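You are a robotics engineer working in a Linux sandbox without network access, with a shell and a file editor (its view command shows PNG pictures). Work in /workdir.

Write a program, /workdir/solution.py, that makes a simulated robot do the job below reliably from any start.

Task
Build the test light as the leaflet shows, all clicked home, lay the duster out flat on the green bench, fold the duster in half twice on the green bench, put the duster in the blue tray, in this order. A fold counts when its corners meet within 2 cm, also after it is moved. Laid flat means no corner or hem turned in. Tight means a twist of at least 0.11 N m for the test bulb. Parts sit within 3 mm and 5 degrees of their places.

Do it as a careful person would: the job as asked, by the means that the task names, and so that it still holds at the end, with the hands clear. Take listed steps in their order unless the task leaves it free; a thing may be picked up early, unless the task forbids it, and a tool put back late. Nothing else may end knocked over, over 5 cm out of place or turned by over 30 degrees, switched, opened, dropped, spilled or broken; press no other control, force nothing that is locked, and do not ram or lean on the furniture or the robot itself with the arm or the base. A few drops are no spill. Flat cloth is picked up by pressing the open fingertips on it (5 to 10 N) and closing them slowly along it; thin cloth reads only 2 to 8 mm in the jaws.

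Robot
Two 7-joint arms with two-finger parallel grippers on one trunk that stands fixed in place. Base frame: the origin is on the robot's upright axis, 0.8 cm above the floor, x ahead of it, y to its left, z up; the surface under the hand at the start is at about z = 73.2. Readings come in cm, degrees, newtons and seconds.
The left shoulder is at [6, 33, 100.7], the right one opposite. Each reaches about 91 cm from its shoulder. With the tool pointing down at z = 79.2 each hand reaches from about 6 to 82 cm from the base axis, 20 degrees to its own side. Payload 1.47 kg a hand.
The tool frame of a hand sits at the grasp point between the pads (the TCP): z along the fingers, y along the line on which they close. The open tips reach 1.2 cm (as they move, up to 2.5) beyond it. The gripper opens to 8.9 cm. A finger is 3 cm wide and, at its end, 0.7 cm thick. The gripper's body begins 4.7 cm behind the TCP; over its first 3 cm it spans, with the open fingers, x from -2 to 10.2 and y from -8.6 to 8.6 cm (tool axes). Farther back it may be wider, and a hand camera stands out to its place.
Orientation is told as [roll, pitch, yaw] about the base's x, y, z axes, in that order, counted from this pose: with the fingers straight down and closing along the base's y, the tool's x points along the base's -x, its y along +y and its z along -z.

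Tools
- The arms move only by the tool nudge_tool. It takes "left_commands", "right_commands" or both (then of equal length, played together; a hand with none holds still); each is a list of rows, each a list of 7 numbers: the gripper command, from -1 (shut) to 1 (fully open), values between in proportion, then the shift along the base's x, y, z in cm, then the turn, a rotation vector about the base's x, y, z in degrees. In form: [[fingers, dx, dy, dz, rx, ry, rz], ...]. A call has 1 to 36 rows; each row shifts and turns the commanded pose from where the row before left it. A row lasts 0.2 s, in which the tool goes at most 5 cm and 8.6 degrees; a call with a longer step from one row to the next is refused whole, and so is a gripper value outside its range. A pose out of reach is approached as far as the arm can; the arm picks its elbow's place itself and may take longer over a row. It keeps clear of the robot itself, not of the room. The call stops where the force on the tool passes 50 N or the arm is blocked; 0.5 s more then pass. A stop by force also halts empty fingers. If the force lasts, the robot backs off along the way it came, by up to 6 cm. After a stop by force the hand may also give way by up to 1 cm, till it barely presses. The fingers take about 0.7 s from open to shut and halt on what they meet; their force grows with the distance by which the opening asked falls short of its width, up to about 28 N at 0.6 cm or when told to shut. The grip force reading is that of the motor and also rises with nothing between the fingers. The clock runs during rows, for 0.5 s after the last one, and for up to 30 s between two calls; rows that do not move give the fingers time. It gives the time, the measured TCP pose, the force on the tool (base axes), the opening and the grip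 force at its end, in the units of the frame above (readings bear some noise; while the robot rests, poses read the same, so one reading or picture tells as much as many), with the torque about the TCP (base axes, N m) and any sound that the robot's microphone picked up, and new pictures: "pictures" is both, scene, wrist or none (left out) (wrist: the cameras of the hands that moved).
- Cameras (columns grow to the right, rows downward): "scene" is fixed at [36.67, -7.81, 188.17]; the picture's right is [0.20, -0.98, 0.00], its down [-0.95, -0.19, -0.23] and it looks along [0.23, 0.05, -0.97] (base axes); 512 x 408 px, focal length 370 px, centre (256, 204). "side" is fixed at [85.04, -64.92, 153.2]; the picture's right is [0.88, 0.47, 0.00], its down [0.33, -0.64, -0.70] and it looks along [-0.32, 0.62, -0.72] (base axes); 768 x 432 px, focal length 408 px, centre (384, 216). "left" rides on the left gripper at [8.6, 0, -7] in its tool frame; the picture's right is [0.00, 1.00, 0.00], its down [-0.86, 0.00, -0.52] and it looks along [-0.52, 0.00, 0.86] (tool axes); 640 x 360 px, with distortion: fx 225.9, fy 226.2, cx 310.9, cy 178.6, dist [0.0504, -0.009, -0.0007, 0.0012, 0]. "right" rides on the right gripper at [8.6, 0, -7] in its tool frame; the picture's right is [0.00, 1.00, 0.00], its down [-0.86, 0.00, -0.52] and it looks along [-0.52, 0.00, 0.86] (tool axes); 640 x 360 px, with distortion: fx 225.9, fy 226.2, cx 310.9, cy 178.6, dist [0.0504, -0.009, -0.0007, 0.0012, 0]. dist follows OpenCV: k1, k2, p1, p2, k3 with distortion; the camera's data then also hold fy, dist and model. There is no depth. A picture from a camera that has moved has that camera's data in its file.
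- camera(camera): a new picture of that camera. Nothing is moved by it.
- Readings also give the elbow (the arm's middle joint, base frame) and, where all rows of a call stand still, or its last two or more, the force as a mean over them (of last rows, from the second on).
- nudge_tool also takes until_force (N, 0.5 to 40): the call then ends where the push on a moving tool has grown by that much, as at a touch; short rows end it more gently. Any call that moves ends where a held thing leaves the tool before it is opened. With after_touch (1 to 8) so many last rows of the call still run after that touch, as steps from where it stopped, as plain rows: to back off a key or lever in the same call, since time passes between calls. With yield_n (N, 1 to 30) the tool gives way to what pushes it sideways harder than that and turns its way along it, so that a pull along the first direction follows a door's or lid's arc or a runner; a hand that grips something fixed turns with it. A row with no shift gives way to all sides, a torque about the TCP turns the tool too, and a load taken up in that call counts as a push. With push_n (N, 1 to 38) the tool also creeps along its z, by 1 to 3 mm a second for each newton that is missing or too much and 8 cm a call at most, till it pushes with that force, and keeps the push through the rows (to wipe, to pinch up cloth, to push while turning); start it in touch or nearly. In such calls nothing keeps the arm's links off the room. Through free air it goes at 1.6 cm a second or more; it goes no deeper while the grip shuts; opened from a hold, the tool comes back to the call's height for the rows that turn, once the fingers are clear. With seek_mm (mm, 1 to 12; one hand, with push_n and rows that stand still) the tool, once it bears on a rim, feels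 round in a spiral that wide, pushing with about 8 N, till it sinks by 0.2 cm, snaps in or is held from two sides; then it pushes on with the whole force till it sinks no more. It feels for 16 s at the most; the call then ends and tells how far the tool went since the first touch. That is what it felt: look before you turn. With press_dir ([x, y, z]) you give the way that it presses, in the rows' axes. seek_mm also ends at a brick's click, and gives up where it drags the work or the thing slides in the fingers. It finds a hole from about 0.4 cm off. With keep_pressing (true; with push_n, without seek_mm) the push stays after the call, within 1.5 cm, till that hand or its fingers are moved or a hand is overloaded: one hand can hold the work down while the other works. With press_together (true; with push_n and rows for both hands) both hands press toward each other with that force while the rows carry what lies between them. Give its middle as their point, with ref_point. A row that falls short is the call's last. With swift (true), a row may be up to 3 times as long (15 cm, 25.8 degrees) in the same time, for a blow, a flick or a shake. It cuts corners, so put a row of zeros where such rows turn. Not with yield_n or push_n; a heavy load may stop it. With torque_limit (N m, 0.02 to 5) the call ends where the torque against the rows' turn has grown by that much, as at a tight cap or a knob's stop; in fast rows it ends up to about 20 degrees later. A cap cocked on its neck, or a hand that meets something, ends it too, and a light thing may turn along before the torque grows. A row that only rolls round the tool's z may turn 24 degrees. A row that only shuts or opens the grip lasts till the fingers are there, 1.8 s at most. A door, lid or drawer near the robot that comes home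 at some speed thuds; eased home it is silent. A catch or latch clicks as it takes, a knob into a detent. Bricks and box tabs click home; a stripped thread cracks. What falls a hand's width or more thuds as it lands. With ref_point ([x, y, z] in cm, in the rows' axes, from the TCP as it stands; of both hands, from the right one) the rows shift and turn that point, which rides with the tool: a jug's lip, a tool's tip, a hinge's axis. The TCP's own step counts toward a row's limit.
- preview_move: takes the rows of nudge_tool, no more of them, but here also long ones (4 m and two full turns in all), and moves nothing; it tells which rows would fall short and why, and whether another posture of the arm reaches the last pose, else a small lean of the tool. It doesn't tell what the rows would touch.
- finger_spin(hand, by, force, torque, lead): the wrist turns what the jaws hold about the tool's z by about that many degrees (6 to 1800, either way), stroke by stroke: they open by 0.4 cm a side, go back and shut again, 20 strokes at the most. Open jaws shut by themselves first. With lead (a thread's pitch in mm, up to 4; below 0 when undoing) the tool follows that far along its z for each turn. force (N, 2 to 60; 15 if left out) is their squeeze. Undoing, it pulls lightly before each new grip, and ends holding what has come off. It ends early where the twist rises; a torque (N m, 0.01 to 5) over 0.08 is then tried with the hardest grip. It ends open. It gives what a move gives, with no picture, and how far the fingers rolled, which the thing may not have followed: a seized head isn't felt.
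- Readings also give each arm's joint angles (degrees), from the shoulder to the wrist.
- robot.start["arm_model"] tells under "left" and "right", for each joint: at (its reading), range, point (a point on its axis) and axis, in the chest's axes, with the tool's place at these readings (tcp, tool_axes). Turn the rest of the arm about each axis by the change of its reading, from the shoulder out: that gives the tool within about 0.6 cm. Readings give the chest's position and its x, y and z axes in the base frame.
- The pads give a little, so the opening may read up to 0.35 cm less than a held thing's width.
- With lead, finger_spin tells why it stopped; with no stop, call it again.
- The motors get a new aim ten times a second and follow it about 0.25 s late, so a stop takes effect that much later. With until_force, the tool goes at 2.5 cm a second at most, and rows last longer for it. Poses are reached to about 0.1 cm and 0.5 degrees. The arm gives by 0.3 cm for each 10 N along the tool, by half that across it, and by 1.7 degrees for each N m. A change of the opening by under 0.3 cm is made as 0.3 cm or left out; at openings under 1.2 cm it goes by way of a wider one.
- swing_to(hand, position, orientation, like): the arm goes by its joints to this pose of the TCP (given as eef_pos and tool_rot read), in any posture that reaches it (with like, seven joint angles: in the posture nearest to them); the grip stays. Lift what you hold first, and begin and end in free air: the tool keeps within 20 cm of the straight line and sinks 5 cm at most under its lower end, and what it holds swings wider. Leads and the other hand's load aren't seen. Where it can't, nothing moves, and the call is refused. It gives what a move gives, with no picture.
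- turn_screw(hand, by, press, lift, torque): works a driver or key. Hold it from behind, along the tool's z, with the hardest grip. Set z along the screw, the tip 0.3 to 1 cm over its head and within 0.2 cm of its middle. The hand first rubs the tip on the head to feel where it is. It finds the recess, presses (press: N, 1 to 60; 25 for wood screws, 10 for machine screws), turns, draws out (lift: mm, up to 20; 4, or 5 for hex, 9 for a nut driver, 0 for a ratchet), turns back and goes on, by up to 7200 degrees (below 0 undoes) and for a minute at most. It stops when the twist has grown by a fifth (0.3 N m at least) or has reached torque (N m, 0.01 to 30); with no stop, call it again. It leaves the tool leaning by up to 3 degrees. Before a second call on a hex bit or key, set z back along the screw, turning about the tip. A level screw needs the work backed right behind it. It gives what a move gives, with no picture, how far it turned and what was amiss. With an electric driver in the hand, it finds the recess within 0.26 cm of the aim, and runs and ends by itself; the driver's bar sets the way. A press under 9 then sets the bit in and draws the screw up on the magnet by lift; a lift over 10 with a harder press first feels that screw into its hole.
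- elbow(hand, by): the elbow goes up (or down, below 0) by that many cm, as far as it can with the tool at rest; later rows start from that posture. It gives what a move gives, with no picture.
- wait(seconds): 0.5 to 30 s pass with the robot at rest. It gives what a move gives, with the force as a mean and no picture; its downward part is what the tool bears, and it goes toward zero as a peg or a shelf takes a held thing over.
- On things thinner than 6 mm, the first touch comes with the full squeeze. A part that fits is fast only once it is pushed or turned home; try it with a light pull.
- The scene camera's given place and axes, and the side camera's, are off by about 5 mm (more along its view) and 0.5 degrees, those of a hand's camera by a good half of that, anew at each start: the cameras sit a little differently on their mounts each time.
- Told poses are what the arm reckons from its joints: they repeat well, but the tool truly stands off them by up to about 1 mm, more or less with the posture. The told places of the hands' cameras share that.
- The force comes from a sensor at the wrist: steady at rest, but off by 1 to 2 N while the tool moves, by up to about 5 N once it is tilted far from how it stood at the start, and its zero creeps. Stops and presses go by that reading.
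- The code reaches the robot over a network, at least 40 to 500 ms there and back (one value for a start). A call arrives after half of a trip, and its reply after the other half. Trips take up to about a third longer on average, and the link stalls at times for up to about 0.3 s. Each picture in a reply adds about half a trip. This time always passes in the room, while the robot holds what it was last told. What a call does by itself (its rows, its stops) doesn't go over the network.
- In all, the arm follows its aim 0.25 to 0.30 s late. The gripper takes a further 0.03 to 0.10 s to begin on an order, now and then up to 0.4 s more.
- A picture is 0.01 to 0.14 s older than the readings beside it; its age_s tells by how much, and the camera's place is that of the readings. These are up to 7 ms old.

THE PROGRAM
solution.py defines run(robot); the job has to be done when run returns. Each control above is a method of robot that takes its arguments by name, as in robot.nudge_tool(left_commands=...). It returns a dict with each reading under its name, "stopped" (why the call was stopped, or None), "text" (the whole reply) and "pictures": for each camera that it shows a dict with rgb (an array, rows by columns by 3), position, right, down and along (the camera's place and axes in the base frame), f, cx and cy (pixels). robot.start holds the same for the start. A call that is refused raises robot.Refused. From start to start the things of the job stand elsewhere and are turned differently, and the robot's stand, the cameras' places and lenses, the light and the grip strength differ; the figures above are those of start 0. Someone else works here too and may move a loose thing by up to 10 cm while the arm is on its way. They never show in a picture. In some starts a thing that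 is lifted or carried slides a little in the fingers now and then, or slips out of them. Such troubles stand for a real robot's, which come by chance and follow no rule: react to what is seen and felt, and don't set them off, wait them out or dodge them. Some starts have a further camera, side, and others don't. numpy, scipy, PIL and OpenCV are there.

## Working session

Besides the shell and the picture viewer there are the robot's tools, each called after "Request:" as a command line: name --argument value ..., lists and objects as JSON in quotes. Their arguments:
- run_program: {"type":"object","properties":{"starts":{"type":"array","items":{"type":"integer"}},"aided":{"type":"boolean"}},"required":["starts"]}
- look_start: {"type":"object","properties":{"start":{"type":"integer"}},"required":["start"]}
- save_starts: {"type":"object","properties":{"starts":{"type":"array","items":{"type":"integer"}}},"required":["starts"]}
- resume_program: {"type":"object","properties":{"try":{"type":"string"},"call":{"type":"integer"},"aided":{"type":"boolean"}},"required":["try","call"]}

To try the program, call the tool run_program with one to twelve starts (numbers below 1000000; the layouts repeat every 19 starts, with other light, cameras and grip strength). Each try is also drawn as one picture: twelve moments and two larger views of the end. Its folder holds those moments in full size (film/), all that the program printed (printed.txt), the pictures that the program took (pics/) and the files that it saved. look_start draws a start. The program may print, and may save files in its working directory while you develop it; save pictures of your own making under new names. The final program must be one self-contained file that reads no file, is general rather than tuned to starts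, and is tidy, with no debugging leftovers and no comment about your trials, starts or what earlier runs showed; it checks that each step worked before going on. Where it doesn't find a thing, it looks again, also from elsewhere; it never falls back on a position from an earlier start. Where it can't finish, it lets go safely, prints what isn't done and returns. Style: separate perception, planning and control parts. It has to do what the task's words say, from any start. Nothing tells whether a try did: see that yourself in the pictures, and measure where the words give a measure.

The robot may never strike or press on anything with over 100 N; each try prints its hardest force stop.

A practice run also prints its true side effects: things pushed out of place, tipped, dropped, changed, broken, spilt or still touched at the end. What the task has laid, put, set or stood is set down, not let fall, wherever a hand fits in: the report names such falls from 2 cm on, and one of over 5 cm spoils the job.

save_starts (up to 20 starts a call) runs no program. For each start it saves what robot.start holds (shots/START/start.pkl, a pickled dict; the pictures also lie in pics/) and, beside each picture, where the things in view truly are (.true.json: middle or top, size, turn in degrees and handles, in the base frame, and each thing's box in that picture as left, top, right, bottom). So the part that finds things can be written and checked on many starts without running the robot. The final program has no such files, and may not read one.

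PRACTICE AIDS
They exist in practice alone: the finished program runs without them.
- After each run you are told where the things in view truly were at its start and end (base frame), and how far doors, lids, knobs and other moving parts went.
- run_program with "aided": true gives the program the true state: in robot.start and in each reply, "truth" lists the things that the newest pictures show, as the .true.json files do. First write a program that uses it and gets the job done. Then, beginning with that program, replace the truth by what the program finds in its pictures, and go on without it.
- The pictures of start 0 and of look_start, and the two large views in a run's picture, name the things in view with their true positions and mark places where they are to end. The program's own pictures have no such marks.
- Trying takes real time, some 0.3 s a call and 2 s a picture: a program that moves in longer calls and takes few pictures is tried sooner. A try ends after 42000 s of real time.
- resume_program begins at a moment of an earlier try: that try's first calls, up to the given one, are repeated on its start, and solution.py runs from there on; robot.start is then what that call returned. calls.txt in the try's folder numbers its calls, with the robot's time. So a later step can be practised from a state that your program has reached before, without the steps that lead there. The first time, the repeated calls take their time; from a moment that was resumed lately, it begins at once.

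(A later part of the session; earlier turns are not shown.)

```bash
cd /workdir && python - <<'E'
s=open('src/28_bench.py').read()
a=s.index("def find_clutter")
s=s[:a]+'''def find_clutter(views, known, low, high):
    """Points on whatever stands on the bench besides the known pieces: all space through which no green is seen."""
    places = grid(np.maximum(low + 1.5, -40), np.minimum(high - 1.5, (34, 90)), 0.6)
    heights = np.r_[np.arange(0.3, CLUTTER_HEIGHT, 0.7), np.arange(CLUTTER_HEIGHT + 1, LEAFLET_HEIGHT, 1.5)]
    tallest = CLUTTER_HEIGHT + LEAFLET_SLOPE * np.maximum(places[..., 0] - low[0] - BACK_ROW, 0)
    layers = []
    for view in views:
        explained = cv2.dilate(view.silhouette(known, (0, 0, *view.unhidden.shape[::-1])), np.ones((7, 7)))
        layers.append(np.dstack([view.colours["green"], view.unhidden * explained, view.unhidden * (1 - explained)]))
    solid = np.zeros(places.shape[:2] + heights.shape, bool)
    for level, height in enumerate(heights):
        seen = np.max([view.sample(layer, at_height(places, height)) for view, layer in zip(views, layers)], 0) > 0.5
        green, explained, unexplained = np.moveaxis(seen, -1, 0)
        below = solid[..., level - 1] if level else ndimage.binary_opening(~green & (unexplained | ~explained))
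        solid[..., level] = below & ~green & (height < tallest)
    sides, tops = (solid & ~ndimage.binary_erosion(solid, np.ones(shape)) for shape in ((3, 3, 1), (1, 1, 3)))
    tops[::2], tops[:, ::2], tops[..., 0] = False, False, False
    x, y, z = np.nonzero(sides | tops)
    return at_height(places[x, y], heights[z])


class Scene:
    """What is known of the bench: its extent, the parts' poses and everything else that stands on it."""

    def __init__(self, views):
        self.low, self.high = bench_extent(views)
        self.poses, self.fitted = {}, []
        self.clutter = find_clutter(views, self.pieces(), self.low, self.high)

    def pieces(self, parts=None):
        fixed = [BOARD] + [piece for pieces in RIMS.values() for piece in pieces]
        return fixed + [piece for part in parts or self.poses for piece in part.at(self.poses[part])]

    def finder(self, part, views, among=None):
        alike = [other for other in (self.poses if among is None else among) if other.colour == part.colour]
        known = [piece for other in alike if other is not part for piece in other.at(self.poses[other])]
        return Finder(part, views, known + [piece for rim in RIMS.values() for piece in rim if part.colour == "pale"])

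    def update(self, views, low, high):
        """Finds the loose parts within the rectangle anew, each at a place of its own, and then the clutter."""
        self.poses = {part: self.poses[part] for part in self.fitted}
        sightings = []
        for part in (part for part in KIT if part not in self.fitted):
            finder = self.finder(part, views, self.fitted)
            poses = finder.search(np.maximum(low, self.low + 1), high)[:3]
            sightings.append([(part, pose, finder.quality(pose) - 0.45) for pose in poses] + [None])

        def worth(choice):
            found = [sighting for sighting in choice if sighting]
            clash = any(length(a.middle(pose_a) - b.middle(pose_b)) < 0.4 * (a.size[:2].min() + b.size[:2].min())
                        for (a, pose_a, _), (b, pose_b, _) in itertools.combinations(found, 2))
            return -1 if clash else sum(excess * abs(excess) for _, _, excess in found)

        self.poses.update(sighting[:2] for sighting in max(itertools.product(*sightings), key=worth) if sighting)
        self.clutter = find_clutter(views, self.pieces(), self.low, self.high)

    def space(self, without=(), board=True):
        parts = [apply(pose, part.skin) for part, pose in self.poses.items() if part not in without]
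        return Space(np.concatenate([self.clutter] + parts + [BOARD_SKIN] * board), self.high[1] + 0.5)


'''
s=s.replace("def pieces(self, parts=None):","def pieces(self):").replace("for part in parts or self.poses for piece in part.at(self.poses[part])]","for part, pose in self.poses.items() for piece in part.at(pose)]")
open('src/28_bench.py','w').write(s)

s=open('src/10_models.py').read()
s=s.replace("CLUTTER_HEIGHT, LEAFLET_HEIGHT = 7, 28\nBACK_ROW = 45  # From this far behind the bench's front edge, things may be as tall as the leaflet.","CLUTTER_HEIGHT, LEAFLET_HEIGHT, LEAFLET_SLOPE = 7, 28, 2.5\nBACK_ROW = 45  # From this far behind the bench's front edge, things may rise as the leaflet does.")
s=s.replace("pose_of((0, 5.2, 2.2)), 2.9)","pose_of((0, 5.2, 2.2)), 3.3)")
s=s.rstrip()+"\nBOARD_SKIN = skin([BOARD] + [piece for pieces in RIMS.values() for piece in pieces])\nTIGHT_BULB = pose_of((0, 5.2, 4.05))\n\n\n"
open('src/10_models.py','w').write(s)

s=open('src/45_space.py').read()
s=s.replace("np.minimum(joints[:, 3] - 22, 172 - joints[:, 3])","np.minimum(joints[:, 3] - 33, 172 - joints[:, 3])").replace("self.elbow_room(hand, joints) > 13)","self.elbow_room(hand, joints) > 12.5)")
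a=s.index("    def can_follow"); b=s.index("    def hides")
s=s[:a]+'''    def passable(self, hand, postures, opening, margin, load=None):
        """Whether the hand keeps clear of the obstacles, and the elbow of the wall, in all the postures."""
        if postures is None:
            return False
        room, poses = self.elbow_room(hand, postures), inverse(hand.frame) @ hand.arm.chain(postures)[0]
        return room.min() > min(12, room[0] - 0.3) and self.clearance(poses, opening, load).min() >= margin

    def ways_up(self, hand, pose, joints, opening, load):
        """Poses in free air that the hand gets to from `pose` in a straight line, each with its usual posture."""
        margin = min(1.0, self.clearance([pose], opening, load)[0] - 0.25)
        inward, ways = at_height(-heading(hand.outward(pose[:3, 3])), 0), []
        for rise in [0] + [level - pose[2, 3] for level in (9, 12, 15, 19, 23, 28) if level > pose[2, 3] + 1]:
            for slant in (0, 0.3, -0.3, 0.8):
                top = shifted(pose, rise * (UP + slant * inward))
                postures = hand.arm.follow(joints, hand.frame @ np.array(hand.way(pose, top, 1.5)))
                if self.passable(hand, postures, opening, margin, load):
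                    ways.append((rise, top, postures[-1]))
                    break
        return [way for way in ways if self.clearance([way[1]], opening, load)[0] > 2]

    def route(self, hand, goal, opening, load=None):
        """The two poses of the lowest clear way to the goal: up to the first, a swing to the second, and down."""
        ups = self.ways_up(hand, hand.aim, hand.read("joint angles"), hand.opening, load)
        downs = self.ways_up(hand, goal, hand.arm.solve(hand.frame @ goal[None])[0][0], max(opening, hand.opening), load)
        for up, down in sorted(itertools.product(ups, downs), key=lambda pair: pair[0][0] + pair[1][0]):
            count = int(np.abs(up[2] - down[2]).max() / 7 + length(up[1][:3, 3] - down[1][:3, 3]) / 3) + 2
            if self.passable(hand, np.linspace(up[2], down[2], count), hand.opening, 2, load):
                return up[1], down[1], down[2]
        raise Mishap("there is no clear way for the hand")

    def parking(self, hand):
        """A pose in which the hand is out of the other one's way."""
        side = 1 if hand.side == "left" else -1
        poses = np.array([pose_of(at_height(hand.shoulder[:2] + heading(angle) * reach, 25), attitude(angle))
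                          for angle in range(-45, 46, 5) for reach in (38, 45)])
        costs = np.abs(poses[:, 1, 3] - (50 if side > 0 else -42)) / 5 + np.maximum(poses[:, 0, 3] + 12, 0) / 8
        choice, _ = self.best(hand, poses[:, None], costs, FULL_OPENING, 2.5)
        if choice is None:
            raise Mishap("there is no room to park the hand")
        return poses[choice]

'''+s[b:]
s=s.replace('''        side = 1 if hand.side == "left" else -1\n''','').replace("(50 if side > 0 else -42)",'(50 if hand.side == "left" else -42)')
open('src/45_space.py','w').write(s)

s=open('src/40_arm.py').read()
s=s.replace("joints > self.low + 6) & (joints < self.high - 6)","joints > self.low + 3) & (joints < self.high - 3)")
open('src/40_arm.py','w').write(s)

s=open('src/60_hand.py').read()
s=s.replace("self.robot, self.reading = robot, robot.start","self.robot, self.reading, self.sounds = robot, robot.start, []")
s=s.replace('''            self.reading = reply
''','''            self.reading = reply
        heard = " ".join(line for line in reply["text"].splitlines() if line.startswith("heard"))
        self.sounds += re.findall("snap|click|pop|thud|crack", heard)
''')
a=s.index("    def swing("); b=s.index("    def camera_model")
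s=s[:a]+'''    def nudge(self, shift=(0, 0, 0), twist=(0, 0, 0), count=1, **options):
        """Shifts and turns the commanded pose by so much in all, in `count` rows."""
        step = pose_of(np.divide(shift, count), turn(np.divide(twist, count)))
        if self.commanded is not None:
            before = inverse(self.frame) @ self.commanded
            self.commanded = self.frame @ pose_of(before[:3, 3] + shift, turn(twist) @ before[:3, :3])
        return self.play([self.row(np.eye(4), step)] * count, **options)

    def swing(self, pose, posture):
        """Goes to the pose by the joints."""
        target, self.commanded = self.frame @ pose, None
        angles = Rotation.from_matrix(target[:3, :3] @ TOOL_DOWN).as_euler("xyz", degrees=True)
        reply = self.link.call("swing_to", hand=self.side, position=target[:3, 3].tolist(),
                               orientation=angles.tolist(), like=posture.tolist())
        if reply["stopped"]:
            raise Mishap(reply["stopped"])
        self.commanded = target

    def travel(self, space, goal, opening=None, load=None):
        """Goes to the goal by a way that is clear of the obstacles, and arrives with that opening."""
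        up, down, posture = space.route(self, goal, opening or self.opening, load)
        if not np.allclose(up, self.aim):
            self.move(up, step=3)
        self.swing(down, posture)
        if not np.allclose(down, goal) or opening not in (None, self.asked):
            self.move(goal, opening=opening, step=2.5)

    def rest(self):
        """Lets the arm settle in free air, and takes the force felt there as zero."""
        self.link.call("wait", seconds=0.5)
        self.force_zero, self.torque_zero = self.read("wrist_force"), self.read("ft_torque")

    @property
    def force(self):
        return (self.read("wrist_force") - self.force_zero) @ self.frame[:3, :3]

    @property
    def twist(self):
        """The torque that resists a clockwise turn."""
        return (self.read("ft_torque") - self.torque_zero)[2]

    def touch(self, pose, force=3.0, step=0.2):
        """Goes slowly toward the pose until something is touched, and tells how far above it the hand stopped."""
        self.move(pose, step=step, until_force=force)
        return self.pose[2, 3] - pose[2, 3]

    def bear(self, force, until=lambda: False):
        """Pushes straight down with that force, in steps that allow for the arm's give."""
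        for _ in range(12):
            felt = self.force
            if until() or abs(force - felt[2]) < 2 and length(felt[:2]) < 2.5:
                return
            arm = self.pose[:3, 3] - self.shoulder
            give = (length(arm[:2]) * UP - arm[2] * unit(arm * [1, 1, 0])) * length(arm[:2]) / ARM_STIFFNESS
            change = np.clip(force - felt[2], -18, 9)
            self.nudge(at_height(felt / 30, 0) - give * change, count=3)

'''+s[b:]
s=s.replace("        self.commanded = None\n\n    def read","        self.commanded, self.is_calibrated = None, False\n        self.force_zero = self.torque_zero = np.zeros(3)\n\n    def read")
open('src/60_hand.py','w').write(s)
s=open('src/00_head.py').read().replace("import itertools\n","import itertools\nimport re\n"); open('src/00_head.py','w').write(s)
s=open('src/10_models.py').read().replace("PAD_HALF_WIDTH = 1.55\n","PAD_HALF_WIDTH = 1.55\nARM_STIFFNESS = 4.5e4  # N cm per radian, about the shoulder.\n"); open('src/10_models.py','w').write(s)
E
cat > src/50_grasp.py <<'E'
@dataclass
class Transfer:
    """How one hand takes a part and sets it down elsewhere."""

    start: np.ndarray
    goal: np.ndarray
    grip: np.ndarray  # The tool's pose in the part's frame.
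    width: float
    opening: float
    into_seat: bool


def closing_lines(part, pose):
    """The nearly level directions in which the jaws can close on the part, each with its width."""
    axes = pose[:3, :3].T
    if not part.is_round:
        lines = list(zip(axes, part.size))
    elif abs(axes[2, 2]) > 0.85:
        lines = [(unit(np.cross(axes[2], at_height(heading(angle), 0))), part.size[0]) for angle in range(0, 180, 15)]
    else:
        lines = [(unit(np.cross(axes[2], UP)), part.size[0])] + [(axes[2], part.size[2])] * (part is not BULB)
    return [(side * line, width) for line, width in lines for side in (1, -1) if abs(line[2]) < 0.3]


class TransferPlanner:
    """Plans the next step that brings a part nearer to its seat."""

    PITCHES = (0, 8, -8, 16, -16, 24, -24, 33, -33, 45, 52, 57, 61)

    def __init__(self, scene, hand, part):
        self.scene, self.hand, self.part, self.pose = scene, hand, part, scene.poses[part]
        self.space = scene.space(without=[part])

    def plan(self, next_hand):
        """Straight into the seat if that can be done; else stood up, laid down or just moved to a free spot."""
        tilt, axis = tilt_of(self.pose), self.pose[:3, 2]
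        if tilt < 40 or self.part is BULB:
            transfer = self.search(lambda line: [axis], None)
            if transfer:
                return transfer
        spots = self.free_spots(next_hand)
        stances = [lambda line: [UP]]
        if tilt > 130:
            stances.insert(0, lambda line: [np.cross(line, axis), np.cross(axis, line)])
        elif self.part is not BULB:
            stances.insert(0, lambda line: [axis])
        return next(filter(None, (self.search(stance, spots) for stance in stances)), None)

    def free_spots(self, next_hand):
        """A few roomy places on the bench, within easy reach of the hand that is to go on from there."""
        places = grid((self.scene.low[0] + 5, -14), (19, 32), 1.5).reshape(-1, 2)
        places = places[support(places) == 0]
        footprints = cKDTree(self.space.points[:, :2])
        behind = places - heading(next_hand.outward(places)) * np.array([6, 12])[:, None, None]
        costs = (length(places - self.pose[:2, 3]) / 30 - np.minimum(footprints.query(places)[0], 7)
                 - np.minimum(footprints.query(behind)[0].min(0), 7) / 2)
        for hand in (self.hand, next_hand):
            costs += np.maximum(np.abs(length(places - hand.shoulder[:2]) - 52) - 11, 0) / 2
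        spots = []
        for place in places[np.argsort(costs)]:
            if len(spots) < 4 and footprints.query(place)[0] > 3.5 and all(length(place - spot) > 6 for spot in spots):
                spots.append(place)
        return spots

    def pad_pose(self, rotation, width, upward, floor, offset=0.0, lift=0.0):
        """The tool pose that grips the part with the pads clear of its support, both now and when `upward` is up.

        Also tells how far inside the pads' edges the part's grip point lies.
        """
        corners, line = apply(self.pose, self.part.corners), rotation[:, 1]
        point = apply(self.pose, UP * self.part.grip_height)
        point += line * ((self.part.middle(self.pose) - point) @ line)
        tips = point + rotation @ [offset, 0, 1.3]
        for direction, height in ((UP, 0.15 + lift), (upward, floor)):
            lowest = tips @ direction - np.abs(direction @ rotation[:, :2]) @ [PAD_HALF_WIDTH, width / 2 + 1.4]
            tips += direction * max((corners @ direction).min() + height - lowest, 0)
        across, _, along = (tips - point) @ rotation
        return tips_at(tips, rotation, width), min(along, PAD_HALF_WIDTH - abs(across))

    def clear_pick(self, rotation, width, upward, floor):
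        """The best pose, opening and cost of a grip in this attitude, or None if no such grip is clear."""
        best = None
        for lift, offset, slack in itertools.product((0, 0.35, 0.7), (0, 0.6, -0.6, 1.15, -1.15), (1.8, 0.9)):
            pick, depth = self.pad_pose(rotation, width, upward, floor, offset, lift)
            cost = 2 * max(0.9 - depth, 0) + 1.5 * abs(offset) + lift + 1.8 - slack
            if depth > 0 and (best is None or cost < best[2]):
                gap = self.space.clearance([raised(pick, dz) for dz in (0, 1.5, 3.5)], width + slack).min()
                cost += 4 * max(0.8 - gap, 0)
                if gap > 0.15 and (best is None or cost < best[2]):
                    best = pick, width + slack, cost
        return best

    def goals(self, righting, spots):
        """Poses in which the part may be set down after that turn, each with a cost."""
        part, rotation = self.part, righting @ self.pose[:3, :3]
        if spots is None:
            first = bearing(part.seat[:3, 0]) - bearing(rotation[:, 0])
            return [(pose_of(part.seat[:3, 3], turn(UP * (first + yaw)) @ rotation), 0)
                    for yaw in range(0, 360, 15 if part.is_round else 180)]
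        goals, lies = [], abs(rotation[2, 2]) < 0.5
        for (rank, spot), yaw in itertools.product(enumerate(spots), range(-180, 180, 20)):
            turned = turn(UP * (self.hand.outward(spot) + yaw - bearing(-rotation[:, 2]))) @ rotation
            place = at_height(spot - turned[:2, 2] * part.size[2] / 2, -(part.corners @ turned[2]).min())
            goals.append((pose_of(place, turned), 0.7 * rank + lies * abs(yaw) / 15))
        return goals

    def search(self, stance, spots):
        """The best transfer to one of the spots, or into the seat if there are none.

        `stance` gives, for a closing line, the directions that may point up afterwards.
        """
        floor = self.part.seat_floor if spots is None else min(0.15, self.part.grip_height - 1.5)
        attitudes = []
        for (line, width), pitch in itertools.product(closing_lines(self.part, self.pose), self.PITCHES):
            fingers = turn(line * pitch) @ unit(line * line[2] - UP)
            for upward in stance(line):
                lean = np.degrees(np.arccos(np.clip(-fingers @ upward, -1, 1)))
                if abs(line @ upward) < 0.3 and lean < (26 if spots is None and self.part is not BULB else 62):
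                    rotation = np.column_stack([np.cross(line, fingers), line, fingers])
                    attitudes.append(((rotation, width, upward, floor), (abs(pitch) + lean) / 25))
        if not attitudes:
            return None
        picks = np.array([self.pad_pose(*grip)[0] for grip, _ in attitudes])
        efforts = np.maximum(*(self.space.strain(self.hand, raised(picks, dz)) for dz in (0, 4)))
        efforts += [cost for _, cost in attitudes]
        room = self.space if spots is not None else self.scene.space([self.part, HOLDER, RING][:1 + 2 * (self.part in KIT[:3])], False)
        best, lowest = None, np.inf
        for index in np.argsort(efforts):
            grip = attitudes[index][0]
            found = efforts[index] + 0.5 < lowest and self.clear_pick(*grip)
            if not found:
                continue
            pick, opening, cost = found
            goals = self.goals(Rotation.align_vectors([UP], [grip[2]])[0].as_matrix(), spots)
            places = np.array([goal @ inverse(self.pose) @ pick for goal, _ in goals]).reshape(-1, 4, 4)
            costs = [efforts[index] + cost + extra for _, extra in goals]
            options = np.stack([places, raised(places, 2), raised(places, 4)], 1)
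            choice, cost = room.best(self.hand, options, costs, grip[1] + 0.9, 0.2, 0.8, lowest)
            if choice is not None:
                best = Transfer(self.pose, goals[choice][0], inverse(self.pose) @ pick, grip[1], opening, spots is None)
                lowest = cost
        return best


def plan_press(space, hand, point, opening):
    """A pose with the fingertips on the point, upright or leaning sideways so that their edge stays level."""
    poses, costs = [], []
    for azimuth, lean in itertools.product(range(0, 360, 15), (0, 8, -8, 16, -16)):
        side = heading(azimuth + 90)
        edge = at_height(side * 0.5 * np.sign(lean), np.radians(abs(lean)) * (0.7 + opening / 2))
        poses.append(tips_at(point + edge, attitude(azimuth, side * lean), opening))
        costs.append(abs(lean) / 5)
    poses = np.array(poses)
    choice, _ = space.best(hand, np.stack([poses, raised(poses, 2)], 1), costs, opening, 0.4)
    if choice is None:
        raise Mishap("the hand can't get at the part to press it")
    return poses[choice]


def plan_stroke(space, hand, globe):
    """The attitudes of the longest clockwise turn that the hand can make round the bulb's globe, 8 degrees apart."""
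    outward = hand.outward(globe)
    for lean in (0, 8, 16, 24):
        rotations = turn(np.arange(136, -137, -8)[:, None] * UP) @ attitude(outward, heading(outward) * lean)
        poses = globe_grip(globe, rotations)
        free = np.isfinite(space.strain(hand, raised(poses, 1))) & (space.clearance(raised(poses, -1), 6.5) > 0.5)
        runs, count = ndimage.label(free)
        longest = runs == np.argmax(np.bincount(runs)[1:]) + 1 if count else free
        if longest.sum() > 14:
            return rotations[longest]
    raise Mishap("the hand has no room to turn the bulb")


def globe_grip(globe, rotation):
    return tips_at(globe + 1.4 * rotation[..., 2], rotation, 2 * GLOBE_RADIUS)


E
python - <<'E'
s=open('/workdir/src/45_space.py').read()
s=s.replace("def best(self, hand, options, costs, opening, margin, roomy=1.0):","def best(self, hand, options, costs, opening, margin, roomy=1.0, lowest=np.inf):")
s=s.replace("order, choice, lowest = np.argsort(costs), None, np.inf","order, choice = np.argsort(costs), None")
open('/workdir/src/45_space.py','w').write(s)
s=open('/workdir/src/10_models.py').read()
s=s.replace("    tilts: tuple = (0, 90, 180)\n","    tilts: tuple = (0, 90, 180)\n    seat_floor: float = 0.85\n    seat_depth: float = 0.6\n")
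s=s.replace("is_marked=False, tilts=(0,))","is_marked=False, tilts=(0,), seat_floor=0.15, seat_depth=2.2)").replace("tilts=(0, 80))","tilts=(0, 80), seat_depth=1.45)")
open('/workdir/src/10_models.py','w').write(s)
E
cat > src/70_cell.py <<'E'
class Workcell:
    """Both hands at the bench, with what they have seen of it. One hand works while the other is parked."""

    def __init__(self, link):
        self.link = link
        self.left, self.right = self.hands = Hand(link, "left"), Hand(link, "right")
        self.scene, self.parked = None, []

    def other(self, hand):
        return self.right if hand is self.left else self.left

    def find_bench(self):
        """Finds the board roughly, which sets the work frame, and parks both hands."""
        for shift in ((0, 0, 0), (-6, 0, 4), (14, 0, 0)):
            for hand in self.hands if any(shift) else ():
                hand.move(shifted(hand.aim, shift))
            picture = self.link.call("camera", camera="scene")["pictures"]["scene"]
            views = [hand.view() for hand in self.hands] + [View(picture, View.told_pose(picture))]
            frame, share = find_board(views, (15, -65), (100, 65), USUAL_BENCH_HEIGHT + np.arange(-3, 4), range(-45, 46, 3), 0.5)
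            if share > 0.45:
                break
        else:
            raise Failure("the test light's board is nowhere to be seen")
        for hand, view in zip(self.hands, views):
            hand.frame, view.tool = frame, inverse(frame) @ view.tool
        for view in views:
            view.pose = inverse(frame) @ view.pose
        self.scene = Scene(views)
        for hand in (self.right, self.left):
            self.park(hand)

    def park(self, hand):
        if hand not in self.parked:
            space = self.scene.space()
            hand.travel(space, space.parking(hand))
            self.parked.append(hand)

    def use(self, hand):
        """Gets the other hand out of the way and this one ready."""
        self.park(self.other(hand))
        self.parked = [self.other(hand)]
        for attempt in range(3):
            if not hand.is_calibrated:
                try:
                    self.calibrate(hand, attempt)
                except Mishap as mishap:
                    print(f"Finding the board with the {hand.side} hand: {mishap}")
        if not hand.is_calibrated:
            raise Failure("the board can't be measured")
        return hand

    def look(self, hand, points, distance, direction=UP, roll=None):
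        """A view of the points through the hand's camera."""
        space = self.scene.space()
        hand.travel(space, space.viewpoint(hand, points, distance, direction, roll), FULL_OPENING)
        hand.rest()
        return hand.view()

    def calibrate(self, hand, attempt):
        """Measures the board's place for this hand, and its camera's mount, from two far and five near views."""
        top, outward = BOARD[1::2], hand.outward((0, 0)) + 50 * attempt
        views = [self.look(hand, top * [2, 1.5, 1], 29, roll=-40 + 30 * attempt)]
        board, share = find_board(views, (-22, -28), (22, 28), [0], range(-8, 9), 0.25)
        if share < 0.35:
            raise Mishap("the board isn't where it seemed to be")
        hand.frame, views[0].tool = hand.frame @ board, inverse(board) @ views[0].tool
        for distance, roll, side, slant in ((28, 40, 180, 0.35), (17, 110, 90, 0.5), (17, 55, 180, 0.5), (17, 0, 0, 0),
                                            (17, -55, -90, 0.5), (17, -110, 180, 0.5)):
            views.append(self.look(hand, top, distance, at_height(heading(outward + side) * slant, 1), roll))
        board, hand.mount = calibrate(views, hand.told_mount)
        hand.frame, hand.is_calibrated = hand.frame @ board, True

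    def survey(self, hand, wide=False):
        """Looks the bench over for the loose parts and the clutter."""
        xs, ys = ((-13, 3, 18), (-26, -4, 18, 38)) if wide else ((-11, 12), (-9, 15))
        patches = [slab(20, 30, 0, 1) + (x, y, 0) for row, x in enumerate(xs) for y in ys[::1 - 2 * (row % 2)]]
        views = []
        for patch in patches:
            try:
                views.append(self.look(hand, patch, 27))
            except Mishap as mishap:
                print(f"Looking the bench over: {mishap}")
        if not views:
            raise Mishap("the bench can't be looked over")
        self.scene.update(views, (-30, ys[0] - 17), (xs[-1] + 12, ys[-1] + 17))


E
cat > src/75_build.py <<'E'
class Builder:
    """Fits the parts of the test light, one after another."""

    def __init__(self, cell):
        self.cell, self.scene, self.sounds = cell, cell.scene, cell.link.sounds
        reaches = [length(hand.shoulder[:2] - HOLDER.seat[:2, 3]) for hand in cell.hands]
        self.main = cell.left if reaches[0] < reaches[1] and reaches[1] > 64 else cell.right
        self.hand = self.main

    def fit(self, part):
        for _ in range(14):
            try:
                self.locate(part)
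                if self.is_in_seat(part):
                    self.hand = self.cell.use(self.main)
                    self.secure(part)
                    self.scene.fitted.append(part)
                    return
                self.carry(part, self.plan(part))
            except Mishap as mishap:
                print(f"{part.name}: {mishap}; looking again")
                self.back_off()
        raise Failure(f"the {part.name} can't be fitted")

    def back_off(self):
        hand = self.hand
        if hand.asked == 0:
            hand.fingers(*[hand.opening + 0.9] * 2)
        if hand.pose[2, 3] < 13:
            hand.nudge(UP * 2.5, count=3)

    def locate(self, part):
        """Looks closely where the part should be and, if it isn't there, ever more widely."""
        searches = ((None, False), (self.hand, False), (self.hand, True), (self.cell.other(self.hand), True))
        for hand, wide in searches:
            if hand:
                self.hand = self.cell.use(hand)
                self.cell.survey(hand, wide)
            if part in self.scene.poses and self.inspect(part):
                return
        raise Failure(f"the {part.name} is nowhere to be seen")

    def inspect(self, part):
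        """Takes close views until it is clear how the part lies. False if it isn't there."""
        pose, views = self.scene.poses[part], []
        on_board = support(part.middle(pose)) > 0
        for side in (None, 0, 180, 90, -90):
            middle = part.middle(pose)
            toward = self.hand.outward(middle) + (180 if side == 0 else 240)
            if abs(pose[2, 2]) < 0.7:
                toward = bearing(pose[:3, 2])
            direction = UP if side is None else at_height(heading(toward + side), 1)
            around = slab(*[part.size.max() + 1] * 2, -1, 1) + middle
            views.append(self.cell.look(self.hand, around, 12.5 + part.size.max() * 0.7, direction))
            finder = self.scene.finder(part, views)
            if on_board and len(views) == 1:
                continue
            resting, margin = finder.fit(middle)
            if len(views) > 1 and (on_board or finder.quality(resting) < 0.75):
                free = max((finder.refine(finder.refine(guess), resting=False) for guess in (pose, resting)), key=finder.overlap)
                if finder.overlap(free) > 1.05 * finder.overlap(resting):
                    resting, margin = free, 1
            pose = resting
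            if finder.quality(pose) < 0.4:
                return False
            if len(views) > 1 and margin > 0.025 and finder.quality(pose) > 0.7:
                break
        self.scene.poses[part] = pose
        return finder.quality(pose) > 0.55

    def is_in_seat(self, part):
        pose = self.scene.poses[part]
        offset = pose[:3, 3] - part.seat[:3, 3]
        if part is BULB:
            return length(offset[:2]) < 1 and offset[2] < 1.2 and tilt_of(pose) < 25
        return length(part.middle(pose)[:2] - part.seat[:2, 3]) < 0.3 and offset[2] < 0.5 and tilt_of(pose) < 10

    def plan(self, part):
        for hand in (self.hand, self.cell.other(self.hand)):
            transfer = TransferPlanner(self.scene, hand, part).plan(self.main)
            if transfer and hand is self.hand:
                return transfer
            if transfer:
                self.hand = self.cell.use(hand)
                raise Mishap("it is for the other hand to take")
        del self.scene.poses[part]
        raise Mishap("there is no way to take it")

    def carry(self, part, transfer):
        """Takes the part and sets it down. If it won't go into its seat, it is put back."""
        hand, space = self.hand, self.scene.space(without=[part])
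        start = self.take(part, transfer)
        load = apply(inverse(transfer.grip), part.skin[::4])
        for goal, into_seat in ((transfer.goal, transfer.into_seat), (start, False)):
            place, depth = goal @ transfer.grip, part.seat_depth * into_seat
            hand.travel(space, raised(place, depth + 1.5), load=load)
            hand.rest()
            self.check_grip(transfer)
            if self.set_down(part, place, into_seat):
                self.check_grip(transfer)
                hand.fingers(hand.opening + 0.4, *[transfer.width + 0.9] * 2)
                self.scene.poses[part] = goal
                hand.move(raised(hand.pose, 3.5), step=1.5)
                return
            hand.move(raised(hand.pose, 3), step=1.5)
        raise Mishap("it can't be set down")

    def take(self, part, transfer):
        """Grips the part after a last look at it, lifts it, and tells from which pose."""
        hand, pick = self.hand, transfer.start @ transfer.grip
        hand.travel(self.scene.space(), raised(pick, 3.5), transfer.opening)
        hand.rest()
        finder = self.scene.finder(part, [hand.view()])
        pose = finder.refine(transfer.start, stride=0.2)
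        if finder.quality(pose) < 0.35 or length((pose @ transfer.grip - pick)[:3, 3]) > 0.5:
            raise Mishap("it has moved")
        if hand.touch(pick, force=5, step=0.5) > 0.3:
            raise Mishap("the fingers met something")
        hand.fingers(transfer.width + 0.4, 0, 0)
        self.check_grip(transfer)
        hand.move(raised(pick, 3.5), step=1.5)
        return transfer.start

    def check_grip(self, transfer):
        if not 0.72 * transfer.width < self.hand.opening < transfer.width + 0.35:
            raise Mishap("it isn't in the fingers")

    def set_down(self, part, place, into_seat):
        """Lowers the held part until it bears, and tells whether it got to its place."""
        hand = self.hand
        height = hand.touch(raised(place, -1), force=2.5) - 1
        if not into_seat:
            return height < 1.2
        for spiral in (4, 8):
            if height > 0.36 + 0.4 * (part.seat_depth > 1):
                hand.fingers(0, 0, 0, push_n=10, seek_mm=spiral, press_dir=[0, 0, -1])
                before, height = height, hand.pose[2, 3] - place[2, 3]
                if before - height > 0.5 * part.seat_depth:
                    return True
        return height < 0.36 + 0.4 * (part.seat_depth > 1)

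    def secure(self, part):
        """Clicks or screws home a part that stands in its seat."""
        if part is BULB:
            self.screw_in()
        elif part is not RING:
            self.press_home(part, part.seat)
        self.scene.poses[part] = TIGHT_BULB if part is BULB else part.seat

    def feel_top(self, part, home):
        """Sets the fingertips on the part's top, and tells how far that stands above its home."""
        hand, opening = self.hand, 1.4 * (part is HOLDER)
        space = self.scene.space(without=[part], board=False)
        press = plan_press(space, hand, apply(home, UP * part.size[2]), opening)
        hand.travel(self.scene.space(), raised(press, 2), opening)
        hand.rest()
        return hand.touch(raised(press, -0.6)) - 0.6

    def press_home(self, part, home):
        hand, heard = self.hand, len(self.sounds)
        proud = self.feel_top(part, home)
        if not -0.45 < proud < 0.55:
            raise Mishap("it doesn't stand in its seat")
        height = hand.pose[2, 3]

        def clicked():
            return self.sounds[heard:][-1:] in (["snap"], ["click"])

        hand.bear(42, until=clicked)
        hand.bear(3)
        proud -= height - hand.pose[2, 3]
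        hand.move(raised(hand.pose, 2.5), step=1.5)
        if not clicked() and proud > 0.1:
            raise Mishap("it didn't click home")

    def screw_in(self):
        hand = self.hand
        globe = apply(BULB.seat, UP * GLOBE_HEIGHT)
        globe[2] = min(globe[2], apply(self.scene.poses[BULB], UP * GLOBE_HEIGHT)[2] + 0.1)
        stroke = plan_stroke(self.scene.space(without=[BULB]), hand, globe)
        self.centre_bulb(globe, stroke)
        for _ in range(1500 // (8 * len(stroke)) + 1):
            self.grip_bulb(globe, stroke[0], 16)
            height, angle = hand.pose[2, 3], 8 * (len(stroke) - 1)
            stopped = hand.nudge(-UP * BULB_PITCH * angle / 360, -UP * angle, len(stroke) - 1, torque_limit=0.08)["stopped"]
            self.release_bulb()
            globe[2] = max(globe[2] - height + hand.pose[2, 3], TIGHT_BULB[2, 3] + GLOBE_HEIGHT)
            if stopped and self.wring(globe, stroke[4], 21, 4) > 0.1:
                break
        else:
            raise Mishap("it doesn't get tight")
        self.scene.poses[BULB] = TIGHT_BULB
        if [sound for sound in self.sounds if sound in ("snap", "pop")][-1:] == ["pop"]:
            self.latch_holder(globe, stroke[len(stroke) // 2])
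        if self.wring(globe, stroke[len(stroke) // 2], 3, 1) < 0.2:
            raise Mishap("it turns without getting tight")
        hand.move(raised(hand.pose, 2), step=1.5)
        if self.feel_top(BULB, TIGHT_BULB) > 0.28:
            raise Mishap("it is tight before it is home")
        hand.move(raised(hand.pose, 2), step=1.5)

    def centre_bulb(self, globe, stroke):
        """Rights a bulb that leans in the holder by turning the loosely closed fingers round it."""
        hand, ends = self.hand, globe_grip(globe + 0.2 * UP, stroke[[-1, 0]])
        hand.travel(self.scene.space(without=[BULB]), raised(ends[0], 0), 7.5) if False else hand.travel(self.scene.space(), ends[0], 8)
        hand.fingers(7, 6, 5.4, 4.9, 4.9)
        hand.nudge(twist=UP * 8 * (len(stroke) - 1), count=len(stroke) - 1)

    def grip_bulb(self, globe, rotation, push):
        hand = self.hand
        hand.move(globe_grip(globe, rotation))
        hand.rest()
        hand.fingers(4.8, 0, 0)
        if abs(hand.opening - 2 * GLOBE_RADIUS) > 0.5:
            raise Mishap("it isn't in the fingers")
        hand.bear(push)

    def release_bulb(self):
        self.hand.bear(0)
        self.hand.fingers(6, 6)

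    def wring(self, globe, rotation, push, step):
        """Turns the bulb on in small steps until it resists firmly, and tells the twist that it took."""
        self.grip_bulb(globe, rotation, push)
        twists = []
        while len(twists) < 12 and max(twists, default=0) < 0.22:
            self.hand.nudge(twist=-UP * step)
            twists.append(self.hand.twist)
        self.release_bulb()
        return twists[-1] if twists[-1] >= 0.22 else np.median(twists[-5:])

    def latch_holder(self, globe, rotation):
        """Turning the bulb may spring the holder's catch. It clicks again once it is eased up and pressed down."""
        hand = self.hand
        self.grip_bulb(globe, rotation, 0)
        hand.nudge(UP * 0.28, count=2)
        hand.fingers(6, 6)
        hand.move(raised(hand.pose, 2), step=1.5)
        self.press_home(BULB, TIGHT_BULB)
        hand.travel(self.scene.space(), globe_grip(globe, rotation), 6.5)


E
sed -i 's/        hand.travel(self.scene.space(without=\[BULB\]), raised(ends\[0\], 0), 7.5) if False else hand.travel/        hand.travel/' src/75_build.py
sed -i 's/^DUSTER_SIDE = 27.4/USUAL_BENCH_HEIGHT = 74\nBULB_PITCH = 0.36\nDUSTER_SIDE = 27.4/' src/10_models.py
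./build.sh
```

```text
(no output)
```

```bash
cd /workdir && cat > dev/fake.py <<'E'
import sys; sys.path.insert(0,'dev'); from pv import *
class Fake:
    class Refused(Exception): pass
    def __init__(s,k):
        s.start=pickle.load(open(f'shots/{k}/start.pkl','rb')); s.r=dict(s.start,stopped=None,text=''); s.arm={h:Arm(s.start,h) for h in('left','right')}
    def setq(s,h,q):
        T=s.arm[h].chain(q[None])[0][0]; s.r=dict(s.r); s.r[h+'_joint angles']=q; s.r[h+'_eef_pos']=T[:3,3]; s.r[h+'_tool_rot']=Rotation.from_matrix(T[:3,:3]@TOOL_DOWN).as_euler('xyz',degrees=True)
    def nudge_tool(s,**k):
        for h in s.arm:
            if h+'_commands' in k:
                q=np.array(s.r[h+'_joint angles']); T=s.arm[h].chain(q[None])[0][0]
                for r in k[h+'_commands']:
                    assert length(r[1:4])<=5 and length(r[4:])<=8.6,r
                    T=pose_of(T[:3,3]+r[1:4],turn(r[4:])@T[:3,:3]); Q,ok=s.arm[h].refine(q[None],T[None],8); q=Q[0]
                    if not ok[0]: print('    !! row infeasible',h,q.round(0))
                s.setq(h,q); s.r[h+'_gripper_width']=(r[0]+1)*4.44
        return s.r
    def swing_to(s,hand,position,orientation,like):
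        T=pose_of(position,Rotation.from_euler('xyz',orientation,degrees=True).as_matrix()@TOOL_DOWN); s.setq(hand,s.arm[hand].refine(np.array([like]),T[None],8)[0][0]); return s.r
    def wait(s,seconds): return s.r
def world(k):
    R=Fake(k); L=Link(R); C=Workcell(L); T=shot_truth(k); F=true_frame(T)
    for h in C.hands: h.frame=F; h.is_calibrated=True; h.view=lambda:None
    S=C.scene=Scene.__new__(Scene); S.low=np.array([-22,-60.]); S.high=np.array([47,68.]); S.fitted=[]
    S.poses={p:true_pose(p,T,F) for p in KIT if TN[p] in T}
    c=apply(inverse(F),T['duster']['corners']); c=c.mean(0)+(c-c.mean(0))*.9; c=np.r_[at_height(c,0),at_height(c.mean(0)+(c-c.mean(0))*.6,6)]
    S.clutter=skin([box((-20,-40,0),(11,-18.5,7)),box((-13,45,0),(7,65,7)),slab(4.4,4.4,0,4)+[12.3,5.3,0],c,np.r_[box((24,-20,0),(34,26,7)),box((31,-20,7),(34,26,27))]],.9)
    return C,T,F
def walk(C,tag):
    B=Builder(C); S=C.scene; out=[]; t0=time.time()
    for h in (C.right,C.left): C.park(h)
    h=C.use(B.main); top=BOARD[1::2]; o=h.outward((0,0))
    for distance, roll, side, slant in ((29,-40,0,0),(28, 40, 180, 0.35), (17, 110, 90, 0.5), (17, 55, 180, 0.5), (17, 0, 0, 0),(17, -55, -90, 0.5), (17, -110, 180, 0.5)): C.look(h, top, distance, at_height(heading(o + side) * slant, 1), roll)
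    for x,y in((-11,-9),(-11,15),(12,15),(12,-9)): C.look(h,slab(20, 30, 0, 1) + (x, y, 0),27)
    for p in KIT:
        if p not in S.poses: S.poses[p]=p.seat; continue
        s=p.name.split()[-1][:4]+':'
        for i in range(4):
            m=p.middle(S.poses[p])
            for h in (B.hand,C.other(B.hand)):
                t=time.time(); tr=TransferPlanner(S,h,p).plan(B.main); t=time.time()-t
                if tr: break
                s+='none(%.0fs) '%t
            if not tr: break
            B.hand=C.use(h)
            for d in (UP,at_height(S.poses[p][:3,2],1),at_height(-S.poses[p][:3,2],1)): C.look(h,slab(*[p.size.max() + 1] * 2, -1, 1) + m,12.5+p.size.max()*.7,d)
            pick,place=tr.start@tr.grip,tr.goal@tr.grip; h.travel(S.space(),raised(pick,3.5),tr.opening); h.move(pick); h.fingers(tr.width); h.move(raised(pick,3.5))
            h.travel(S.space([p]),raised(place,p.seat_depth*tr.into_seat+1.5),load=apply(inverse(tr.grip),p.skin[::4])); h.move(place); h.fingers(tr.width+.9); h.move(raised(place,3.5)); S.poses[p]=tr.goal
            s+='%s%d>%d%s%s '%(h.side[0],180-tilt_of(pick)+.5,180-tilt_of(place)+.5,'' if tr.into_seat else '@%d,%d'%tuple(tr.goal[:2,3]),'(%.0fs)'%t if t>2 else '')
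            if tr.into_seat: break
        h=B.hand=C.use(B.main); S.poses[p]=TIGHT_BULB if p is BULB else p.seat
        if p is BULB:
            st=plan_stroke(S.space([p]),h,np.array([0,5.2,10.3])); s+='st%d/%d '%(len(st)*8,180-tilt_of(st[0])); h.travel(S.space(),globe_grip(np.array([0,5.2,10.5]),st[-1]),8)
        if p is not RING:
            P=plan_press(S.space([p],False),h,apply(S.poses[p],UP*p.size[2]),0); h.travel(S.space(),raised(P,2),0); h.move(P); h.move(raised(P,2.5))
            if tilt_of(P)<179: s+='p%d '%(180.5-tilt_of(P))
        out.append(s)
    print(tag,'%.0fs'%(time.time()-t0),*out,flush=True)
if __name__=='__main__':
    import traceback
    for k in sys.argv[1:]:
        try: walk(world(int(k))[0],k)
        except (Mishap,Failure) as e: print(k,repr(e),[(f.name,f.lineno) for f in traceback.extract_tb(e.__traceback__)][1:],flush=True)
E
export OMP_NUM_THREADS=1 OPENBLAS_NUM_THREADS=1; (python dev/fake.py 0 1 2 3 4 > /tmp/a.txt 2>&1 &  python dev/fake.py 7 8 12 14 17 > /tmp/b.txt 2>&1; wait); cat /tmp/a.txt /tmp/b.txt | cut -c1-300 | head -40
```

```text
0 26s hold:r0>0  ring:r0>0  bulb:r0>0@-13,2 r33>47 st280/0  swit:r8>8  brid:r0>0@-11,-5 r52>38@-12,-6 r0>0  term:r8>8@-11,1 r57>33@-12,1 r0>0  neon:r8>8@-7,16(3s) r57>33@-8,16 r0>0 
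1 26s hold:l0>0  ring:l16>16  bulb:none(2s) none(0s) st280/0  swit:l8>8  brid:l8>8@-8,-13 l8>8@-8,-13 l8>8@-8,-13 l8>8@-8,-13  term:l16>16@14,19 l61>29@13,19 l0>0  neon:l0>0@11,17 l61>29@11,17 l0>0 
2 Mishap('there is no clear way for the hand') [('walk', 47), ('travel', 1079), ('route', 728)]
3 23s hold:r8>8 p8  ring:r8>8  bulb:none(3s) none(2s) st168/8 p8  swit:r8>8(3s)  brid:r57>33@-12,-5 r0>0  term:none(0s) none(0s)  neon:r0>0@-16,0 r61>29@-15,0 r0>0 
4 20s hold:r0>0  ring:r8>8  bulb:r24>56 st280/0  swit:r8>8  brid:r52>38@-17,17 r0>0  term:none(4s) none(2s)  neon:r52>38@-14,7 r0>0 
7 33s hold:r0>0  ring:r0>0  bulb:none(2s) none(3s) st280/0  swit:r16>16(3s)  brid:r0>0@-11,5 r0>0@-11,5 r0>0@-11,5 r0>0@-11,5  term:r0>0@-11,6 r0>0@-11,6 r0>0@-11,6 r0>0@-11,6  neon:r0>0@-11,5 r0>0@-11,5 r0>0@-11,5 r0>0@-11,5 
8 31s hold:r0>0  ring:r0>0  bulb:none(4s) none(4s) st280/0  swit:r8>8  brid:r8>8@-11,-4 r0>0@-11,-4 r0>0@-11,-4 r0>0@-11,-4  term:r0>0@-10,13 r61>29@-11,13 r0>0  neon:r8>8@-11,-6 r0>0@-11,-6 r0>0@-11,-6 r0>0@-11,-6 
12 27s hold:r0>0(2s)  ring:r0>0  bulb:r24>56 st280/0  swit:r0>0(2s)  brid:r0>0@-10,22 r61>29@-11,22 r0>0  term:r0>0@-13,10 r57>33@-12,10 r0>0  neon:r0>0@-11,2 r0>0@-11,2 r0>0@-11,2 r0>0@-11,2 
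14 26s hold:r0>0  ring:r8>8  bulb:r0>0@-4,18 r24>56 st280/0  swit:r8>8  brid:r0>0@-11,9 r0>0@-11,9 r0>0@-11,9 r0>0@-11,9  term:r0>0@-11,9 r0>0@-11,9 r0>0@-11,9 r0>0@-11,9  neon:r8>8@-11,9 r0>0@-11,9 r0>0@-11,9 r0>0@-11,9 
17 19s hold:r0>0  ring:r0>0  bulb:r0>0 st280/0  swit:r8>8  brid:r8>8@-10,22 r61>29@-11,23 r0>0  term:r52>38@-12,2 r0>0  neon:r0>0@-11,10 r61>29@-12,10 r0>0 
```

```bash
cd /workdir && wc -l solution.py && cat > /tmp/m.py <<'E'
import sys; sys.path.insert(0,'dev'); from fake import *
C,T,F=world(0); h=C.right; S=Space(np.zeros((1,3))+100,200)
D=np.arange(26,92,3); print('   ',*['%3d'%d for d in D])
for pitch in (61,52,-33):
  for a in (0,30,60,90,120,150,180):
    P=np.array([tips_at(at_height(h.shoulder[:2]+[d,0],1.3),attitude(a,heading(a)*pitch)) for d in D]); s=np.maximum(S.strain(h,P),S.strain(h,raised(P,4)))
    print('%3d'%a,*['%3.1f'%x if x<9 else '  .' for x in s],pitch)
for k in (3,4):
    C,T,F=world(k); P=C.scene.poses[PROBE]; m=PROBE.middle(P); print(m,bearing(P[:3,2]),C.right.outward(m),length((m-C.right.shoulder)[:2]))
E
python /tmp/m.py
```

```text
1454 solution.py
     26  29  32  35  38  41  44  47  50  53  56  59  62  65  68  71  74  77  80  83  86  89
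  0   .   .   .   .   .   . 2.8 1.6 0.8 0.3 0.0 0.0 0.0 0.0 0.0 0.0 0.0 0.0 0.0 0.0 0.1   . 61
 30   .   .   .   .   .   .   . 2.2 1.8 1.6 1.3 1.1 0.8 0.6 0.4 0.1 0.0 0.0 0.0 0.0 1.0   . 61
 60   .   . 2.6 1.9 1.4 1.0 0.8 0.5 0.3 0.1 0.0 0.0 0.0 0.0 0.0 0.0 0.0 0.4   .   .   .   . 61
 90 1.8 1.4 1.1 0.8 0.6 0.4 0.2 0.1 0.0 0.0 0.0 0.0 0.0 0.7   .   .   .   .   .   .   .   . 61
120 1.7 1.4 1.1 0.9 0.7 0.4 0.3 0.1 0.0 0.7   .   .   .   .   .   .   .   .   .   .   .   . 61
150   . 2.3 2.0 1.8 1.6 1.3 1.1   .   .   .   .   .   .   .   .   .   .   .   .   .   .   . 61
180   .   .   .   .   .   .   .   .   .   .   .   .   .   .   .   .   .   .   .   .   .   . 61
  0   .   .   .   .   .   . 1.9 1.2 0.6 0.2 0.0 0.0 0.0 0.0 0.0 0.0 0.0 0.0 0.0 0.0 0.1   . 52
 30   .   .   .   . 2.9 2.1 1.5 1.0 0.8 0.6 0.4 0.3 0.1 0.0 0.0 0.0 0.0 0.0 0.0 0.0 1.5   . 52
 60   . 2.7 1.9 1.2 0.7 0.4 0.2 0.1 0.0 0.0 0.0 0.0 0.0 0.0 0.0 0.0 0.0 0.3   .   .   .   . 52
 90 1.5 1.0 0.7 0.5 0.3 0.2 0.1 0.0 0.0 0.0 0.0 0.0 0.0 0.1   .   .   .   .   .   .   .   . 52
120 1.5 1.2 1.0 0.8 0.6 0.4 0.2 0.1 0.0 0.0 0.8   .   .   .   .   .   .   .   .   .   .   . 52
150 2.4 2.2 2.0 1.8 1.6 1.4 1.2 1.0   .   .   .   .   .   .   .   .   .   .   .   .   .   . 52
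180   .   .   .   .   .   .   .   .   .   .   .   .   .   .   .   .   .   .   .   .   .   . 52
  0 0.0 0.0 0.0 0.0 0.0 0.0 0.0 0.0 0.0 0.0   .   .   .   .   .   .   .   .   .   .   .   . -33
 30 0.0 0.0 0.0 0.0 0.0 0.0 0.0 0.0 0.0 0.0 0.4   .   .   .   .   .   .   .   .   .   .   . -33
 60 0.2 0.0 0.0 0.0 0.0 0.0 0.0 0.0 0.0 0.0 0.0 0.0 1.0   .   .   .   .   .   .   .   .   . -33
 90 1.1 0.6 0.2 0.0 0.0 0.0 0.0 0.0 0.0 0.0 0.0 0.0 0.0 0.0 0.2   .   .   .   .   .   .   . -33
120   .   . 1.5 0.8 0.3 0.1 0.0 0.0 0.0 0.0 0.0 0.0 0.0 0.0 0.0 0.0 0.0 1.0   .   .   .   . -33
150   .   .   . 1.6 0.9 0.4 0.1 0.0 0.0 0.0 0.0 0.0 0.0 0.0 0.0 0.0 0.0 0.0 0.0 1.7   .   . -33
180   .   .   .   .   .   .   .   .   .   .   .   .   .   .   .   .   .   .   .   .   .   . -33
[ 15.02 -17.69   0.7 ] -100.0 10.872986964236226 76.98581752504808
[5.19 0.64 0.7 ] -97.0 23.38847126006527 54.82464865368495
```

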